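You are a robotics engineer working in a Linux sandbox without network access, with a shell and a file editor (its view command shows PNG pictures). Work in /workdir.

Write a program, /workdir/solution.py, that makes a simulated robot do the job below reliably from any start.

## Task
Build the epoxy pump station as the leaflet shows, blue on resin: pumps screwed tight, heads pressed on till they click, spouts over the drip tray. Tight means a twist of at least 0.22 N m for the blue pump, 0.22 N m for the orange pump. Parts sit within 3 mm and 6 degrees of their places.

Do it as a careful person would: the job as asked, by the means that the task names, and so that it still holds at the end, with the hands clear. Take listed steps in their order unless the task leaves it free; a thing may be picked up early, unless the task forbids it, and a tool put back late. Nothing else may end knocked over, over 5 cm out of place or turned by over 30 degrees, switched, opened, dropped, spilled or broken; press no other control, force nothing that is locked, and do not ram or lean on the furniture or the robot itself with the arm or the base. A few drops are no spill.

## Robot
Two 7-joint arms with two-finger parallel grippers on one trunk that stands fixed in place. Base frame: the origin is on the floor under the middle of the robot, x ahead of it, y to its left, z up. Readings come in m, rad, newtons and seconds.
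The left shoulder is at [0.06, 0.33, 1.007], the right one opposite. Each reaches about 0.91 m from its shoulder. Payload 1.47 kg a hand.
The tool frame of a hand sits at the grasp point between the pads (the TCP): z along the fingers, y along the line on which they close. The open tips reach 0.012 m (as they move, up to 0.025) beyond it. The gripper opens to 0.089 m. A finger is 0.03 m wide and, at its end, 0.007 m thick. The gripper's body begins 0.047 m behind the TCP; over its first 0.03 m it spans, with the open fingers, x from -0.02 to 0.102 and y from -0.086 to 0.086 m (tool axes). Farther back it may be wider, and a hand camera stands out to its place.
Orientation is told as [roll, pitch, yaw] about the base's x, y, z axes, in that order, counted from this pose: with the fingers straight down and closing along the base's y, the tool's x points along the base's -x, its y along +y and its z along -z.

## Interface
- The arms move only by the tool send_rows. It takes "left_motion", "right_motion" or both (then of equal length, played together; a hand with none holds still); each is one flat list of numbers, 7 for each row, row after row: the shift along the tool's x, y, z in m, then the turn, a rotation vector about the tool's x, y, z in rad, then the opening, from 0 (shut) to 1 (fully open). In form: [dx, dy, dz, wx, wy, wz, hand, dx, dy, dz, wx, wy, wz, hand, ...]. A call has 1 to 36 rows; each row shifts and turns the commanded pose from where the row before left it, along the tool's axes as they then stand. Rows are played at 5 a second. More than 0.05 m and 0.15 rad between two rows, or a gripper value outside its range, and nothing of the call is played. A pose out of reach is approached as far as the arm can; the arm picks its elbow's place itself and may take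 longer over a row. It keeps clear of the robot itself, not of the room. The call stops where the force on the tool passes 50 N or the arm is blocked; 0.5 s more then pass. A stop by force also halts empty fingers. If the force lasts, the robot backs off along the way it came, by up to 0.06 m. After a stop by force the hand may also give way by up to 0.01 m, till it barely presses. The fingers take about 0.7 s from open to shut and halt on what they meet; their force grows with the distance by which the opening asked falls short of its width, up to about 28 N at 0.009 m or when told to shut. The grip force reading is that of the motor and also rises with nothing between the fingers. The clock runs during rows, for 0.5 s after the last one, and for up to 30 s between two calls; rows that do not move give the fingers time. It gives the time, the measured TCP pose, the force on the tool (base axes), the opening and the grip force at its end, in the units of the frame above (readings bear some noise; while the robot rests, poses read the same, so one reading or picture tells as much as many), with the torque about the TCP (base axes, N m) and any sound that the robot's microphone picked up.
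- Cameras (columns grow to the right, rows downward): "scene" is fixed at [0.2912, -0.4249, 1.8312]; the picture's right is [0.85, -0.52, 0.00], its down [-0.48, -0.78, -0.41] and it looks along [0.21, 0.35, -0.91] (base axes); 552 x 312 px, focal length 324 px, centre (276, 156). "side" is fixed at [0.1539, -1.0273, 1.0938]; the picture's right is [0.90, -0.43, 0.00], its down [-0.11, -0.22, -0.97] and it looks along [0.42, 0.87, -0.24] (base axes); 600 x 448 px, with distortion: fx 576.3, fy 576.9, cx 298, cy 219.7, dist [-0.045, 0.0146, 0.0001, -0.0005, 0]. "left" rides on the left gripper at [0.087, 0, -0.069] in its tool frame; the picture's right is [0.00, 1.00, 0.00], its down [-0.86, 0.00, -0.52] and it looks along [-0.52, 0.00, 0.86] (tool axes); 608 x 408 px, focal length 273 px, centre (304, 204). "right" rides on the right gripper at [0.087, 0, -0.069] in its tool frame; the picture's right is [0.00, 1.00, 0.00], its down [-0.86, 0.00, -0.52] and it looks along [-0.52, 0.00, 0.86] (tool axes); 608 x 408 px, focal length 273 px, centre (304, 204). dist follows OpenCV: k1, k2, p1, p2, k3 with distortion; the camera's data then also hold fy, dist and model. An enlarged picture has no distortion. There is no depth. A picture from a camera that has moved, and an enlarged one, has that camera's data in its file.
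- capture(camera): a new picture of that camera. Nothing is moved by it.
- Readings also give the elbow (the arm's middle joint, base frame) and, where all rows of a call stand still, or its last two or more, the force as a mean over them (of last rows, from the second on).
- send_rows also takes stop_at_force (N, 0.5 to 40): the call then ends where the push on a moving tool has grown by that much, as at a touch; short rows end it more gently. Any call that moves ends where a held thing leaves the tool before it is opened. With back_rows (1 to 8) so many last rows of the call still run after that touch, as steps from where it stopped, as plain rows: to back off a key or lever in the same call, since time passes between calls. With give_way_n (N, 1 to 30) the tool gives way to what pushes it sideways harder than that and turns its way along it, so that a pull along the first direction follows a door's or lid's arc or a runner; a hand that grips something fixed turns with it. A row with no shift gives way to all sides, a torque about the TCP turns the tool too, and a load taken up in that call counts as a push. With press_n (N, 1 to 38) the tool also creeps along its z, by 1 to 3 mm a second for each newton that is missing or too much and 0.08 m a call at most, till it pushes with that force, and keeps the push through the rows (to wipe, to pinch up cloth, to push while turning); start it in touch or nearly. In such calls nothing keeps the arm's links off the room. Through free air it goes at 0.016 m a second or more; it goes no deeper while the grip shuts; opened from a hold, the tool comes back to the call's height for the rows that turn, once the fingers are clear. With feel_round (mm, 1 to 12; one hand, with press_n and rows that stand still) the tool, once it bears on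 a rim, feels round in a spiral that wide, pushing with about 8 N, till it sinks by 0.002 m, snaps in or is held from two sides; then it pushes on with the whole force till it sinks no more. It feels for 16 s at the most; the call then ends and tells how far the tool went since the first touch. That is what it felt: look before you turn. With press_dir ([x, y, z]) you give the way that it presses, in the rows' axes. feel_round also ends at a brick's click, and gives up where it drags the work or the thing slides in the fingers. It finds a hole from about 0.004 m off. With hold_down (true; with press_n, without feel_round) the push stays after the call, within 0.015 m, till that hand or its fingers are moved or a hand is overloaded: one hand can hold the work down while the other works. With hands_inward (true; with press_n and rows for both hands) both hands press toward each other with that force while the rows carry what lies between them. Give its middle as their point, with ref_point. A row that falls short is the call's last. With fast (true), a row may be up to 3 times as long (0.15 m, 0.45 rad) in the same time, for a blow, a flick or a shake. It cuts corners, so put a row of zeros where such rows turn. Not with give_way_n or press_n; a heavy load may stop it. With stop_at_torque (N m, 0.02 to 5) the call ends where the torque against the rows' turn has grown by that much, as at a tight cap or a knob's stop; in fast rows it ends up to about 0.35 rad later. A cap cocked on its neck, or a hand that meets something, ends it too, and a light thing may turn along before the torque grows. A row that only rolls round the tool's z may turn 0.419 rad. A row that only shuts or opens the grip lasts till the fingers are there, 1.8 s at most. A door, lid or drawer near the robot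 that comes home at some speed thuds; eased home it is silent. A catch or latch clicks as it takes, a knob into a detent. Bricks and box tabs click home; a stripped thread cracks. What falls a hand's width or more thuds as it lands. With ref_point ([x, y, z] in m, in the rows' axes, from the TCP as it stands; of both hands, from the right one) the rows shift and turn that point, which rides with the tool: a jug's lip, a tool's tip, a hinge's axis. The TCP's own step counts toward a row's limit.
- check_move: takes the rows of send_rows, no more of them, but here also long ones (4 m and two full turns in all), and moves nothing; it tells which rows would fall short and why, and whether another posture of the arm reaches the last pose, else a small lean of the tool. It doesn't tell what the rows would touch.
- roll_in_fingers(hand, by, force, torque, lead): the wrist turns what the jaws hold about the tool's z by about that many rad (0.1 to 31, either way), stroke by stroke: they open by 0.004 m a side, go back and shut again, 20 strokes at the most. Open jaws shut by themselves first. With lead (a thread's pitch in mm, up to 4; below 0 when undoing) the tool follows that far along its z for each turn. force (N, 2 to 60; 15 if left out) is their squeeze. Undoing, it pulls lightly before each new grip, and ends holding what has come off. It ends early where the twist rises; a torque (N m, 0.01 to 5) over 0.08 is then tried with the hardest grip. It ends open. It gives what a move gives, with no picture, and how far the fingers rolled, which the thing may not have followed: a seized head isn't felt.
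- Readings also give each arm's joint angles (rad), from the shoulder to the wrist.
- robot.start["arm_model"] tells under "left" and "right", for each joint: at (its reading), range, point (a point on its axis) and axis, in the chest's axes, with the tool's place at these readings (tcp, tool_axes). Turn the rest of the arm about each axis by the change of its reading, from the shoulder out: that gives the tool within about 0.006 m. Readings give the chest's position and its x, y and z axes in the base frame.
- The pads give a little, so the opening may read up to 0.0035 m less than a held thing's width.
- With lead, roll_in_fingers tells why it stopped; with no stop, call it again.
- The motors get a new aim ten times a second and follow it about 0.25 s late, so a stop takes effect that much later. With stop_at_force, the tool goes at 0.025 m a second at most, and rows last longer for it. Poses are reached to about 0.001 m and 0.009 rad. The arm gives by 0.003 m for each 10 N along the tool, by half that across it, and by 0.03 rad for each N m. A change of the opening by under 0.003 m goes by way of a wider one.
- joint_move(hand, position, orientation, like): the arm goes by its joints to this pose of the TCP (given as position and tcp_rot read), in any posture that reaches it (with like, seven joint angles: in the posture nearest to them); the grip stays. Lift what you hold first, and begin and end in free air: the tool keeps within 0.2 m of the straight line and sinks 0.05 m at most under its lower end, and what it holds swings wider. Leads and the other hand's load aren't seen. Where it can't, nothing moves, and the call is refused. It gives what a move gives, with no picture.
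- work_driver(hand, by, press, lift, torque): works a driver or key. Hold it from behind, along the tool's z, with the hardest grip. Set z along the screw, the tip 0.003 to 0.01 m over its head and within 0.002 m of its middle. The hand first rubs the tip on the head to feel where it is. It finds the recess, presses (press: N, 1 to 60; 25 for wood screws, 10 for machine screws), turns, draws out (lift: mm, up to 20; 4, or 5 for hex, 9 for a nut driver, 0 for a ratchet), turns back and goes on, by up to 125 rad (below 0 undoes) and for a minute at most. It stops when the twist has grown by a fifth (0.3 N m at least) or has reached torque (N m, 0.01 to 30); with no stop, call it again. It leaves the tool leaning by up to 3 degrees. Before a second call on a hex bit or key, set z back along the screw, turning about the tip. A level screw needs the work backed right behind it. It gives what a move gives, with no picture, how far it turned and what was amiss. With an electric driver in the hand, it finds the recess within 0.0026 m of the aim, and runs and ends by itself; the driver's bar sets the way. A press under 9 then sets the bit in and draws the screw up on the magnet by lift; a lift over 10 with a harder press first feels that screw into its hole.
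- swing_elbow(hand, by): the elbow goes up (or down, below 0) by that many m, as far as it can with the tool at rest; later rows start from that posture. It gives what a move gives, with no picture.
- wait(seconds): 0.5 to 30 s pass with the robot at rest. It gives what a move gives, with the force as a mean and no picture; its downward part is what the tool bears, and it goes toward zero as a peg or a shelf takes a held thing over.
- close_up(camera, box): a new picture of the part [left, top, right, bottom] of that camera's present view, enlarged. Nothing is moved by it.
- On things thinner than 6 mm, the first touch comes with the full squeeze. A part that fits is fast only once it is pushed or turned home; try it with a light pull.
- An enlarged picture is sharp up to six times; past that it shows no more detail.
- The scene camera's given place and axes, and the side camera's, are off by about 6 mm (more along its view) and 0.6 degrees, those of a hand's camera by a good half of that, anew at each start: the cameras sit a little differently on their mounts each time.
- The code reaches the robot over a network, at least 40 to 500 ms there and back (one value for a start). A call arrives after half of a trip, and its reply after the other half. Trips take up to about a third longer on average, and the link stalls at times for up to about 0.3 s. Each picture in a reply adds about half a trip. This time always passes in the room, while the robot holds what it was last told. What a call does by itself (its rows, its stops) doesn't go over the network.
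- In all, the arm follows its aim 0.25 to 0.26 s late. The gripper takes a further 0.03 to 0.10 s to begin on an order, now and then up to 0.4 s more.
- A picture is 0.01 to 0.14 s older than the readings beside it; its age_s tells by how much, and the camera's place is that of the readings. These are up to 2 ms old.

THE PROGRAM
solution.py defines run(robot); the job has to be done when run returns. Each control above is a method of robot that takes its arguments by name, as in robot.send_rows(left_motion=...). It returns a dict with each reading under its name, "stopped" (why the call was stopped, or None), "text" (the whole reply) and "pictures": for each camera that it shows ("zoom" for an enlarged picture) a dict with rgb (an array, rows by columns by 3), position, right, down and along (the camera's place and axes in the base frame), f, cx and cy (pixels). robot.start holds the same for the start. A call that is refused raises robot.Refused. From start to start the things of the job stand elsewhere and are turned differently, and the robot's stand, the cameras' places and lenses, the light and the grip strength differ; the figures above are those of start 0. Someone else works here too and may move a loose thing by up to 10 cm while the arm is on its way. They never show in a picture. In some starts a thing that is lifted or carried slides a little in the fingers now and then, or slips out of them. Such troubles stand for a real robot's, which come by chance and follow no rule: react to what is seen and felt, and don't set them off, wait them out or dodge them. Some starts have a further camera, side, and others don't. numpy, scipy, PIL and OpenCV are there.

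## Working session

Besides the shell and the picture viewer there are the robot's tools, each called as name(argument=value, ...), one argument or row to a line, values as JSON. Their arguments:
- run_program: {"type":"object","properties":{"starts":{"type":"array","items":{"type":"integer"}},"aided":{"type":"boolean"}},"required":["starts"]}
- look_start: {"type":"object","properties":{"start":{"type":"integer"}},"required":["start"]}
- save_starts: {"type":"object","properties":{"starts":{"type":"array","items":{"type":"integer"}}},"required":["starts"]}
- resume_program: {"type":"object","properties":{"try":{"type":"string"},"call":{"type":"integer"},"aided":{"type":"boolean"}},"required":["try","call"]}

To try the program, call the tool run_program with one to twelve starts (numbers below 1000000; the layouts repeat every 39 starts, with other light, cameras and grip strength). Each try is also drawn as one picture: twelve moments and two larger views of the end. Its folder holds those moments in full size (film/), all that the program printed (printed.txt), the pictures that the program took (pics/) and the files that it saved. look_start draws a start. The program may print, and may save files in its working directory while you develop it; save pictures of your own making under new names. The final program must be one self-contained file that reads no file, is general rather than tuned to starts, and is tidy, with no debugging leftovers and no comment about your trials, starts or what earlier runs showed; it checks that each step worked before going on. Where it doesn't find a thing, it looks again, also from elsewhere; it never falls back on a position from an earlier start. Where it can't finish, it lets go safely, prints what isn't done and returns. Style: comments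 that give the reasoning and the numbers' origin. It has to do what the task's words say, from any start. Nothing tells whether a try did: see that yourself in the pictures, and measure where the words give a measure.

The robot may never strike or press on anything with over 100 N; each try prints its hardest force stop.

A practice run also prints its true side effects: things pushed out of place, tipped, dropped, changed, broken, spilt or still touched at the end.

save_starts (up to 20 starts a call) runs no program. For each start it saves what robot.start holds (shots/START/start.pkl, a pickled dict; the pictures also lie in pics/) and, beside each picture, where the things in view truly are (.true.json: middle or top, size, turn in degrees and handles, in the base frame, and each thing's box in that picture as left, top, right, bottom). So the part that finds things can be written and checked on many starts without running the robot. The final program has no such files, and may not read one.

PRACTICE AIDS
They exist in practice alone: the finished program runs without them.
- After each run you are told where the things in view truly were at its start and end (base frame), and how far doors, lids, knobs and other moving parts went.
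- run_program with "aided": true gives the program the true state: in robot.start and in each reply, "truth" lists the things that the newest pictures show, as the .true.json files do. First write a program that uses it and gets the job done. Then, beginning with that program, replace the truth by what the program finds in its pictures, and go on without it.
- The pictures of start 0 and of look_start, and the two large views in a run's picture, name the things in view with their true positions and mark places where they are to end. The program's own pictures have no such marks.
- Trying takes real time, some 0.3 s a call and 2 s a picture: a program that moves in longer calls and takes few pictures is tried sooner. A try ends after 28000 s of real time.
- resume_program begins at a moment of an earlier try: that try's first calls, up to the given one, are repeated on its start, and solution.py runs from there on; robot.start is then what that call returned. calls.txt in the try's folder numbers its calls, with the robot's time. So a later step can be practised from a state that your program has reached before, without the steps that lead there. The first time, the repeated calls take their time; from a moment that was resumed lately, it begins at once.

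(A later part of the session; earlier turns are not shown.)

run_program(
  starts=[39,40,41,42,43,44,45,46,47,48,49,50],
  aided=true,
)

```text
start 39: the program ran to its end; ended at 842 s after 366 calls; force stops 0; side effects: none; picture: runs/022_start39/film.png
truly, at the start (base frame, m): pump stand middle [0.531, -0.013, 0.761], turned 179.0 degrees; steel drip tray middle [0.474, 0.241, 0.752], turned -83.0 degrees; resin dispenser bottle middle [0.547, 0.298, 0.805], turned 82.0 degrees; dip tube middle [0.634, -0.35, 0.807], turned -90.0 degrees; hardener dispenser bottle middle [0.708, 0.043, 0.801], turned 55.0 degrees; dip tube middle [0.704, -0.351, 0.807], turned -90.0 degrees; blue pump middle [0.542, -0.154, 0.771], turned -57.0 degrees; blue pump head middle [0.615, -0.534, 0.752], turned -54.0 degrees; orange pump middle [0.646, -0.257, 0.775], turned 73.0 degrees; orange pump head middle [0.525, -0.256, 0.756], turned 175.0 degrees; bottle tray middle [0.558, 0.252, 0.746], turned -83.0 degrees; red lead middle [0.486, 0.453, 0.743]; red plug middle [0.59, 0.42, 0.747], turned -90.0 degrees; spinner motor middle [0.705, -0.671, 0.788], turned -90.0 degrees; red plug middle [0.59, 0.486, 0.747], turned -90.0 degrees
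truly, at the end (base frame, m): pump stand middle [0.531, -0.013, 0.761], turned 179.0 degrees; steel drip tray middle [0.532, 0.026, 0.757], turned -1.0 degrees; resin dispenser bottle middle [0.581, -0.048, 0.81], turned 89.0 degrees; dip tube middle [0.481, -0.047, 0.825], turned -48.0 degrees; hardener dispenser bottle middle [0.481, -0.048, 0.81], turned 89.0 degrees; dip tube middle [0.58, -0.048, 0.825], turned -61.0 degrees; blue pump middle [0.581, -0.048, 0.889], turned 71.0 degrees; blue pump head middle [0.581, -0.023, 0.923], turned 179.0 degrees; orange pump middle [0.481, -0.048, 0.889], turned 14.0 degrees; orange pump head middle [0.481, -0.022, 0.92], turned 179.0 degrees; yellow lead middle [0.486, 0.601, 0.743]; red lead middle [0.486, 0.453, 0.743]

start 40: the program ran to its end; ended at 872 s after 389 calls; force stops 0; side effects: none; picture: runs/022_start40/film.png
truly, at the start (base frame, m): pump stand middle [0.679, -0.176, 0.761], turned -81.0 degrees; steel drip tray middle [0.51, -0.069, 0.748], turned -96.0 degrees; resin dispenser bottle middle [0.639, 0.126, 0.805], turned 136.0 degrees; dip tube middle [0.673, -0.46, 0.807], turned -91.0 degrees; hardener dispenser bottle middle [0.728, 0.132, 0.805], turned 167.0 degrees; dip tube middle [0.743, -0.462, 0.807], turned -91.0 degrees; blue pump middle [0.47, -0.269, 0.771], turned 6.0 degrees; blue pump head middle [0.587, -0.502, 0.752], turned -157.0 degrees; orange pump middle [0.53, -0.229, 0.771], turned -10.0 degrees; orange pump head middle [0.786, -0.41, 0.756], turned 83.0 degrees; bottle tray middle [0.637, 0.114, 0.746], turned -89.0 degrees; red lead middle [0.536, 0.353, 0.743]
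truly, at the end (base frame, m): pump stand middle [0.679, -0.176, 0.761], turned -81.0 degrees; steel drip tray middle [0.639, -0.182, 0.757], turned -81.0 degrees; resin dispenser bottle middle [0.707, -0.121, 0.81], turned 99.0 degrees; dip tube middle [0.707, -0.12, 0.825], turned -59.0 degrees; hardener dispenser bottle middle [0.721, -0.22, 0.81], turned -172.0 degrees; dip tube middle [0.722, -0.22, 0.825], turned -70.0 degrees; blue pump middle [0.707, -0.121, 0.889], turned 35.0 degrees; blue pump head middle [0.681, -0.125, 0.921], turned -81.0 degrees; orange pump middle [0.721, -0.22, 0.889], turned -24.0 degrees; orange pump head middle [0.696, -0.224, 0.92], turned -81.0 degrees; yellow lead middle [0.536, 0.501, 0.743]

start 41: the program ran to its end; ended at 813 s after 365 calls; force stops 0; side effects: none; picture: runs/022_start41/film.png
truly, at the start (base frame, m): pump stand middle [0.567, -0.073, 0.761], turned -96.0 degrees; steel drip tray middle [0.394, 0.245, 0.752], turned -81.0 degrees; resin dispenser bottle middle [0.358, 0.037, 0.801], turned 41.0 degrees; dip tube middle [0.515, -0.36, 0.807], turned -90.0 degrees; hardener dispenser bottle middle [0.536, 0.236, 0.805], turned 115.0 degrees; dip tube middle [0.585, -0.36, 0.807], turned -90.0 degrees; blue pump middle [0.444, -0.274, 0.775], turned 81.0 degrees; blue pump head middle [0.331, -0.148, 0.752], turned -163.0 degrees; orange pump middle [0.654, -0.374, 0.771], turned -136.0 degrees; orange pump head middle [0.409, -0.08, 0.752], turned -143.0 degrees; bottle tray middle [0.477, 0.259, 0.746], turned -81.0 degrees; pump tray middle [0.485, -0.31, 0.76], turned -90.0 degrees; pump station leaflet middle [0.785, -0.053, 0.873], turned -89.0 degrees; red plug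 middle [0.49, 0.42, 0.747], turned -90.0 degrees
truly, at the end (base frame, m): pump stand middle [0.567, -0.073, 0.761], turned -96.0 degrees; steel drip tray middle [0.528, -0.07, 0.757], turned -96.0 degrees; resin dispenser bottle middle [0.607, -0.028, 0.81], turned 84.0 degrees; dip tube middle [0.595, -0.127, 0.825], turned -54.0 degrees; hardener dispenser bottle middle [0.596, -0.127, 0.81], turned 84.0 degrees; dip tube middle [0.606, -0.028, 0.825], turned -63.0 degrees; blue pump middle [0.607, -0.028, 0.889], turned 36.0 degrees; blue pump head middle [0.582, -0.025, 0.921], turned -97.0 degrees; orange pump middle [0.596, -0.127, 0.889], turned -124.0 degrees; orange pump head middle [0.571, -0.124, 0.921], turned -97.0 degrees; yellow lead middle [0.386, 0.601, 0.743]; red lead middle [0.386, 0.453, 0.743]; red plug middle [0.49, 0.486, 0.747], turned -90.0 degrees; red plug middle [0.49, 0.42, 0.747], turned -90.0 degrees

start 42: the program ran to its end; ended at 795 s after 385 calls; force stops 0; side effects: none; picture: runs/022_start42/film.png
truly, at the start (base frame, m): pump stand middle [0.517, -0.089, 0.761], turned 4.0 degrees; steel drip tray middle [0.45, 0.196, 0.752], turned -71.0 degrees; resin dispenser bottle middle [0.398, 0.066, 0.801], turned -74.0 degrees; dip tube middle [0.565, -0.36, 0.807], turned -90.0 degrees; hardener dispenser bottle middle [0.613, 0.239, 0.805], turned 123.0 degrees; dip tube middle [0.635, -0.36, 0.807], turned -90.0 degrees; blue pump middle [0.723, -0.377, 0.771], turned -58.0 degrees; blue pump head middle [0.414, -0.353, 0.757], turned -35.0 degrees; orange pump middle [0.68, -0.144, 0.771], turned 27.0 degrees; orange pump head middle [0.544, -0.465, 0.752], turned 96.0 degrees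; bottle tray middle [0.531, 0.223, 0.746], turned -71.0 degrees; pump tray middle [0.535, -0.31, 0.76], turned -90.0 degrees; red plug middle [0.54, 0.42, 0.747], turned -90.0 degrees
truly, at the end (base frame, m): pump stand middle [0.517, -0.089, 0.761], turned 4.0 degrees; steel drip tray middle [0.518, -0.13, 0.757], turned -176.0 degrees; resin dispenser bottle middle [0.465, -0.057, 0.81], turned -86.0 degrees; dip tube middle [0.465, -0.058, 0.825], turned -60.0 degrees; hardener dispenser bottle middle [0.565, -0.051, 0.81], turned 94.0 degrees; dip tube middle [0.564, -0.051, 0.825], turned -57.0 degrees; blue pump middle [0.465, -0.057, 0.889], turned -31.0 degrees; blue pump head middle [0.467, -0.083, 0.921], turned 4.0 degrees; orange pump middle [0.565, -0.051, 0.889], turned 31.0 degrees; orange pump head middle [0.566, -0.077, 0.921], turned 3.0 degrees; yellow lead middle [0.436, 0.601, 0.743]; red lead middle [0.436, 0.453, 0.743]; yellow plug middle [0.54, 0.568, 0.747], turned -90.0 degrees; red plug middle [0.54, 0.486, 0.747], turned -90.0 degrees; yellow plug middle [0.539, 0.634, 0.747], turned -90.0 degrees

start 43: the program ran to its end; ended at 805 s after 387 calls; force stops 0; side effects: none; picture: runs/022_start43/film.png
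truly, at the start (base frame, m): pump stand middle [0.651, -0.004, 0.761], turned 56.0 degrees; steel drip tray middle [0.5, 0.26, 0.752], turned -90.0 degrees; resin dispenser bottle middle [0.616, 0.247, 0.805], turned 39.0 degrees; dip tube middle [0.615, -0.31, 0.807], turned -90.0 degrees; hardener dispenser bottle middle [0.658, 0.402, 0.801], turned 173.0 degrees; dip tube middle [0.685, -0.31, 0.807], turned -90.0 degrees; blue pump middle [0.452, -0.066, 0.771], turned 47.0 degrees; blue pump head middle [0.641, -0.375, 0.752], turned 171.0 degrees; orange pump middle [0.486, -0.137, 0.771], turned 94.0 degrees; orange pump head middle [0.451, 0.09, 0.752], turned 92.0 degrees; bottle tray middle [0.585, 0.26, 0.746], turned -90.0 degrees; pump tray middle [0.585, -0.26, 0.76], turned -90.0 degrees; red lead middle [0.486, 0.503, 0.743]; red plug middle [0.59, 0.47, 0.747], turned -90.0 degrees
truly, at the end (base frame, m): pump stand middle [0.651, -0.004, 0.761], turned 56.0 degrees; steel drip tray middle [0.685, -0.026, 0.757], turned -124.0 degrees; resin dispenser bottle middle [0.594, -0.026, 0.81], turned 56.0 degrees; dip tube middle [0.594, -0.025, 0.825], turned -68.0 degrees; hardener dispenser bottle middle [0.65, 0.057, 0.81], turned -124.0 degrees; dip tube middle [0.65, 0.057, 0.825], turned -64.0 degrees; blue pump middle [0.594, -0.026, 0.889], turned 49.0 degrees; blue pump head middle [0.616, -0.041, 0.92], turned 55.0 degrees; orange pump middle [0.65, 0.057, 0.889], turned 158.0 degrees; orange pump head middle [0.671, 0.043, 0.92], turned 56.0 degrees; red lead middle [0.486, 0.503, 0.743]; yellow lead middle [0.486, 0.651, 0.743]

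start 44: the program ran to its end; ended at 792 s after 366 calls; force stops 0; side effects: none; picture: runs/022_start44/film.png
truly, at the start (base frame, m): pump stand middle [0.71, -0.053, 0.761], turned 90.0 degrees; steel drip tray middle [0.568, 0.222, 0.752], turned -88.0 degrees; resin dispenser bottle middle [0.49, 0.004, 0.801], turned -144.0 degrees; dip tube middle [0.687, -0.374, 0.807], turned -86.0 degrees; hardener dispenser bottle middle [0.703, 0.352, 0.801], turned -170.0 degrees; dip tube middle [0.757, -0.369, 0.807], turned -86.0 degrees; blue pump middle [0.535, -0.321, 0.775], turned -91.0 degrees; blue pump head middle [0.55, -0.108, 0.752], turned 172.0 degrees; orange pump middle [0.486, -0.093, 0.771], turned -22.0 degrees; orange pump head middle [0.465, -0.19, 0.752], turned -11.0 degrees; bottle tray middle [0.653, 0.224, 0.746], turned -88.0 degrees; red lead middle [0.536, 0.453, 0.743]; red plug middle [0.64, 0.42, 0.747], turned -90.0 degrees; pump tray middle [0.653, -0.327, 0.76], turned -86.0 degrees
truly, at the end (base frame, m): pump stand middle [0.71, -0.053, 0.761], turned 90.0 degrees; steel drip tray middle [0.751, -0.052, 0.757], turned -90.0 degrees; resin dispenser bottle middle [0.675, -0.102, 0.81], turned 180.0 degrees; dip tube middle [0.676, -0.102, 0.825], turned -72.0 degrees; hardener dispenser bottle middle [0.675, -0.003, 0.81], turned 90.0 degrees; dip tube middle [0.674, -0.004, 0.825], turned -54.0 degrees; blue pump middle [0.675, -0.102, 0.889], turned 172.0 degrees; blue pump head middle [0.701, -0.102, 0.921], turned 90.0 degrees; orange pump middle [0.675, -0.003, 0.889], turned 12.0 degrees; orange pump head middle [0.701, -0.001, 0.92], turned 95.0 degrees; yellow lead middle [0.536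, 0.601, 0.743]; red lead middle [0.536, 0.453, 0.743]

start 45: the program ran to its end; ended at 719 s after 357 calls; force stops 0; side effects: none; picture: runs/022_start45/film.png
truly, at the start (base frame, m): pump stand middle [0.447, 0.179, 0.761], turned -87.0 degrees; steel drip tray middle [0.412, 0.398, 0.752], turned 18.0 degrees; resin dispenser bottle middle [0.278, 0.125, 0.801], turned 133.0 degrees; dip tube middle [0.415, -0.16, 0.807], turned -90.0 degrees; hardener dispenser bottle middle [0.453, 0.491, 0.805], turned -21.0 degrees; dip tube middle [0.485, -0.16, 0.807], turned -90.0 degrees; blue pump middle [0.674, -0.138, 0.771], turned -157.0 degrees; blue pump head middle [0.482, -0.215, 0.752], turned -99.0 degrees; orange pump middle [0.436, -0.292, 0.771], turned 13.0 degrees; orange pump head middle [0.254, -0.082, 0.756], turned -55.0 degrees; pump tray middle [0.385, -0.11, 0.76], turned -90.0 degrees; bottle tray middle [0.403, 0.439, 0.746], turned -77.0 degrees; thumb nut middle [0.5, -0.295, 0.75], turned -90.0 degrees; thumb nut middle [0.56, -0.295, 0.75], turned -90.0 degrees; thumb nut middle [0.62, -0.295, 0.75], turned -90.0 degrees; pump station leaflet middle [0.685, 0.15, 0.873], turned -90.0 degrees
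truly, at the end (base frame, m): pump stand middle [0.447, 0.179, 0.761], turned -87.0 degrees; steel drip tray middle [0.407, 0.177, 0.757], turned -88.0 degrees; resin dispenser bottle middle [0.479, 0.23, 0.81], turned -177.0 degrees; dip tube middle [0.485, 0.131, 0.825], turned -56.0 degrees; hardener dispenser bottle middle [0.484, 0.131, 0.81], turned -88.0 degrees; dip tube middle [0.479, 0.23, 0.825], turned -56.0 degrees; blue pump middle [0.479, 0.23, 0.889], turned 165.0 degrees; blue pump head middle [0.454, 0.229, 0.921], turned -88.0 degrees; orange pump middle [0.484, 0.131, 0.889], turned 47.0 degrees; orange pump head middle [0.459, 0.132, 0.921], turned -91.0 degrees; red plug middle [0.39, 0.62, 0.747], turned -90.0 degrees; spinner motor middle [0.505, -0.471, 0.788], turned -90.0 degrees; red lead middle [0.286, 0.653, 0.743]; red plug middle [0.39, 0.686, 0.747], turned -90.0 degrees; bottle tray middle [0.403, 0.439, 0.746], turned -77.0 degrees; yellow plug middle [0.39, 0.768, 0.747], turned -90.0 degrees

start 46: the program ran to its end; ended at 1088 s after 462 calls; force stops 0; side effects: none; picture: runs/022_start46/film.png
truly, at the start (base frame, m): pump stand middle [0.538, -0.099, 0.761], turned -16.0 degrees; steel drip tray middle [0.379, 0.203, 0.752], turned -100.0 degrees; resin dispenser bottle middle [0.555, 0.122, 0.805], turned 163.0 degrees; dip tube middle [0.498, -0.42, 0.807], turned -96.0 degrees; hardener dispenser bottle middle [0.457, 0.314, 0.801], turned 80.0 degrees; dip tube middle [0.567, -0.427, 0.807], turned -96.0 degrees; blue pump middle [0.65, -0.342, 0.771], turned 86.0 degrees; blue pump head middle [0.648, -0.437, 0.752], turned 0.0 degrees; orange pump middle [0.366, -0.033, 0.771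], turned -49.0 degrees; orange pump head middle [0.428, -0.48, 0.752], turned 148.0 degrees; pump tray middle [0.473, -0.367, 0.76], turned -96.0 degrees; bottle tray middle [0.462, 0.188, 0.746], turned -100.0 degrees; thumb nut middle [0.6, -0.545, 0.75], turned -90.0 degrees; thumb nut middle [0.66, -0.545, 0.75], turned -90.0 degrees; thumb nut middle [0.72, -0.545, 0.75], turned -90.0 degrees; pump station leaflet middle [0.792, -0.084, 0.873], turned -87.0 degrees
truly, at the end (base frame, m): pump stand middle [0.535, -0.104, 0.761], turned -16.0 degrees; steel drip tray middle [0.525, -0.143, 0.757], turned 164.0 degrees; resin dispenser bottle middle [0.497, -0.057, 0.81], turned 164.0 degrees; dip tube middle [0.496, -0.057, 0.825], turned -52.0 degrees; hardener dispenser bottle middle [0.593, -0.084, 0.81], turned 74.0 degrees; dip tube middle [0.592, -0.084, 0.825], turned -54.0 degrees; blue pump middle [0.497, -0.057, 0.89], turned 111.0 degrees; blue pump head middle [0.49, -0.081, 0.921], turned -15.0 degrees; orange pump middle [0.593, -0.084, 0.889], turned -78.0 degrees; orange pump head middle [0.586, -0.109, 0.921], turned -16.0 degrees; yellow lead middle [0.386, 0.551, 0.743]; yellow plug middle [0.49, 0.584, 0.747], turned -90.0 degrees; yellow plug middle [0.49, 0.518, 0.747], turned -90.0 degrees; red lead middle [0.386, 0.403, 0.743]; red plug middle [0.49, 0.436, 0.747], turned -90.0 degrees; pump tray middle [0.473, -0.367, 0.76], turned -96.0 degrees

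start 47: the program ran to its end; ended at 709 s after 361 calls; force stops 0; side effects: none; picture: runs/022_start47/film.png
truly, at the start (base frame, m): pump stand middle [0.639, -0.141, 0.761], turned 112.0 degrees; steel drip tray middle [0.524, 0.172, 0.752], turned 37.0 degrees; resin dispenser bottle middle [0.466, -0.123, 0.801], turned -24.0 degrees; dip tube middle [0.62, -0.467, 0.807], turned -90.0 degrees; hardener dispenser bottle middle [0.681, 0.206, 0.805], turned -155.0 degrees; dip tube middle [0.69, -0.467, 0.807], turned -90.0 degrees; blue pump middle [0.473, -0.429, 0.775], turned 73.0 degrees; blue pump head middle [0.467, -0.261, 0.752], turned -87.0 degrees; orange pump middle [0.553, -0.475, 0.775], turned -93.0 degrees; orange pump head middle [0.631, -0.354, 0.756], turned 177.0 degrees; pump tray middle [0.59, -0.417, 0.76], turned -90.0 degrees; bottle tray middle [0.584, 0.151, 0.746], turned -78.0 degrees; thumb nut middle [0.7, -0.595, 0.75], turned -90.0 degrees; red lead middle [0.486, 0.353, 0.743]
truly, at the end (base frame, m): pump stand middle [0.639, -0.141, 0.761], turned 112.0 degrees; steel drip tray middle [0.677, -0.125, 0.757], turned 112.0 degrees; resin dispenser bottle middle [0.625, -0.201, 0.81], turned -68.0 degrees; dip tube middle [0.588, -0.107, 0.825], turned -56.0 degrees; hardener dispenser bottle middle [0.588, -0.107, 0.81], turned 111.0 degrees; dip tube middle [0.625, -0.2, 0.825], turned -78.0 degrees; blue pump middle [0.625, -0.201, 0.889], turned 81.0 degrees; blue pump head middle [0.649, -0.19, 0.92], turned 115.0 degrees; orange pump middle [0.588, -0.107, 0.89], turned 15.0 degrees; orange pump head middle [0.612, -0.098, 0.921], turned 111.0 degrees; yellow lead middle [0.486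, 0.501, 0.743]

start 48: the program ran to its end; ended at 23 s after 17 calls; force stops 0; side effects: none; picture: runs/022_start48/film.png
truly, at the start (base frame, m): pump stand middle [0.557, -0.104, 0.761], turned -95.0 degrees; steel drip tray middle [0.557, 0.154, 0.752], turned 0.0 degrees; resin dispenser bottle middle [0.418, -0.111, 0.801], turned 75.0 degrees; dip tube middle [0.583, -0.389, 0.807], turned -89.0 degrees; hardener dispenser bottle middle [0.548, 0.251, 0.805], turned -112.0 degrees; dip tube middle [0.653, -0.388, 0.807], turned -89.0 degrees; blue pump middle [0.691, -0.152, 0.771], turned 0.0 degrees; blue pump head middle [0.362, -0.206, 0.752], turned -12.0 degrees; orange pump middle [0.512, -0.407, 0.775], turned -169.0 degrees; orange pump head middle [0.53, -0.573, 0.752], turned 86.0 degrees; pump tray middle [0.552, -0.34, 0.76], turned -89.0 degrees; bottle tray middle [0.556, 0.209, 0.746], turned -80.0 degrees; thumb nut middle [0.65, -0.545, 0.75], turned -90.0 degrees; thumb nut middle [0.71, -0.545, 0.75], turned -90.0 degrees; red plug middle [0.54, 0.37, 0.747], turned -90.0 degrees; support bridge middle [0.715, -0.61, 0.761], turned -90.0 degrees
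truly, at the end (base frame, m): pump stand middle [0.557, -0.104, 0.761], turned -95.0 degrees; steel drip tray middle [0.557, 0.154, 0.752], turned 0.0 degrees; resin dispenser bottle middle [0.418, -0.111, 0.801], turned 75.0 degrees; dip tube middle [0.583, -0.389, 0.807], turned -89.0 degrees; hardener dispenser bottle middle [0.548, 0.251, 0.805], turned -112.0 degrees; dip tube middle [0.653, -0.388, 0.807], turned -89.0 degrees; blue pump middle [0.691, -0.152, 0.771], turned 0.0 degrees; blue pump head middle [0.362, -0.206, 0.752], turned -12.0 degrees; orange pump middle [0.512, -0.407, 0.775], turned -169.0 degrees; orange pump head middle [0.53, -0.573, 0.752], turned 86.0 degrees; pump tray middle [0.552, -0.34, 0.76], turned -89.0 degrees; thumb nut middle [0.65, -0.545, 0.75], turned -90.0 degrees; yellow lead middle [0.436, 0.551, 0.743]; thumb nut middle [0.71, -0.545, 0.75], turned -90.0 degrees; red lead middle [0.436, 0.403, 0.743]; yellow plug middle [0.54, 0.584, 0.747], turned -90.0 degrees

start 49: the program ran to its end; ended at 746 s after 375 calls; force stops 0; side effects: none; picture: runs/022_start49/film.png
truly, at the start (base frame, m): pump stand middle [0.6, -0.098, 0.761], turned 5.0 degrees; steel drip tray middle [0.568, 0.16, 0.752], turned 177.0 degrees; resin dispenser bottle middle [0.709, -0.259, 0.801], turned 56.0 degrees; dip tube middle [0.665, -0.46, 0.807], turned -90.0 degrees; hardener dispenser bottle middle [0.608, 0.056, 0.805], turned -94.0 degrees; dip tube middle [0.735, -0.46, 0.807], turned -90.0 degrees; blue pump middle [0.638, -0.394, 0.775], turned -166.0 degrees; blue pump head middle [0.501, -0.243, 0.752], turned -9.0 degrees; orange pump middle [0.617, -0.228, 0.771], turned 37.0 degrees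; orange pump head middle [0.561, -0.477, 0.756], turned -105.0 degrees; bottle tray middle [0.608, 0.117, 0.746], turned -89.0 degrees; pump tray middle [0.635, -0.41, 0.76], turned -90.0 degrees
truly, at the end (base frame, m): pump stand middle [0.6, -0.098, 0.761], turned 4.0 degrees; steel drip tray middle [0.604, -0.138, 0.757], turned -176.0 degrees; resin dispenser bottle middle [0.548, -0.067, 0.81], turned 94.0 degrees; dip tube middle [0.548, -0.068, 0.825], turned -41.0 degrees; hardener dispenser bottle middle [0.647, -0.058, 0.81], turned -86.0 degrees; dip tube middle [0.647, -0.059, 0.825], turned -60.0 degrees; blue pump middle [0.548, -0.067, 0.889], turned -112.0 degrees; blue pump head middle [0.55, -0.093, 0.921], turned 5.0 degrees; orange pump middle [0.647, -0.058, 0.889], turned -38.0 degrees; orange pump head middle [0.65, -0.084, 0.922], turned 6.0 degrees; yellow lead middle [0.536, 0.501, 0.743]

start 50: the program ran to its end; ended at 710 s after 350 calls; force stops 0; side effects: none; picture: runs/022_start50/film.png
truly, at the start (base frame, m): pump stand middle [0.595, -0.094, 0.761], turned 84.0 degrees; steel drip tray middle [0.493, 0.238, 0.752], turned -174.0 degrees; resin dispenser bottle middle [0.664, 0.157, 0.805], turned 155.0 degrees; dip tube middle [0.587, -0.402, 0.807], turned -90.0 degrees; hardener dispenser bottle middle [0.656, 0.253, 0.805], turned -65.0 degrees; dip tube middle [0.657, -0.403, 0.807], turned -90.0 degrees; blue pump middle [0.734, -0.147, 0.771], turned -35.0 degrees; blue pump head middle [0.454, -0.141, 0.752], turned 28.0 degrees; orange pump middle [0.818, -0.466, 0.771], turned 140.0 degrees; orange pump head middle [0.68, -0.282, 0.756], turned 145.0 degrees; pump tray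 middle [0.557, -0.352, 0.76], turned -90.0 degrees; bottle tray middle [0.559, 0.185, 0.746], turned -85.0 degrees; thumb nut middle [0.7, -0.545, 0.75], turned -90.0 degrees; thumb nut middle [0.76, -0.545, 0.75], turned -90.0 degrees
truly, at the end (base frame, m): pump stand middle [0.595, -0.094, 0.761], turned 84.0 degrees; steel drip tray middle [0.636, -0.097, 0.757], turned -96.0 degrees; resin dispenser bottle middle [0.555, -0.139, 0.81], turned 84.0 degrees; dip tube middle [0.566, -0.04, 0.825], turned -54.0 degrees; hardener dispenser bottle middle [0.566, -0.04, 0.81], turned 174.0 degrees; dip tube middle [0.555, -0.139, 0.825], turned -66.0 degrees; blue pump middle [0.555, -0.139, 0.889], turned -39.0 degrees; blue pump head middle [0.58, -0.142, 0.921], turned 83.0 degrees; orange pump middle [0.566, -0.04, 0.889], turned 170.0 degrees; orange pump head middle [0.592, -0.043, 0.921], turned 83.0 degrees; yellow lead middle [0.486, 0.551, 0.743]; red lead middle [0.486, 0.403, 0.743]
```

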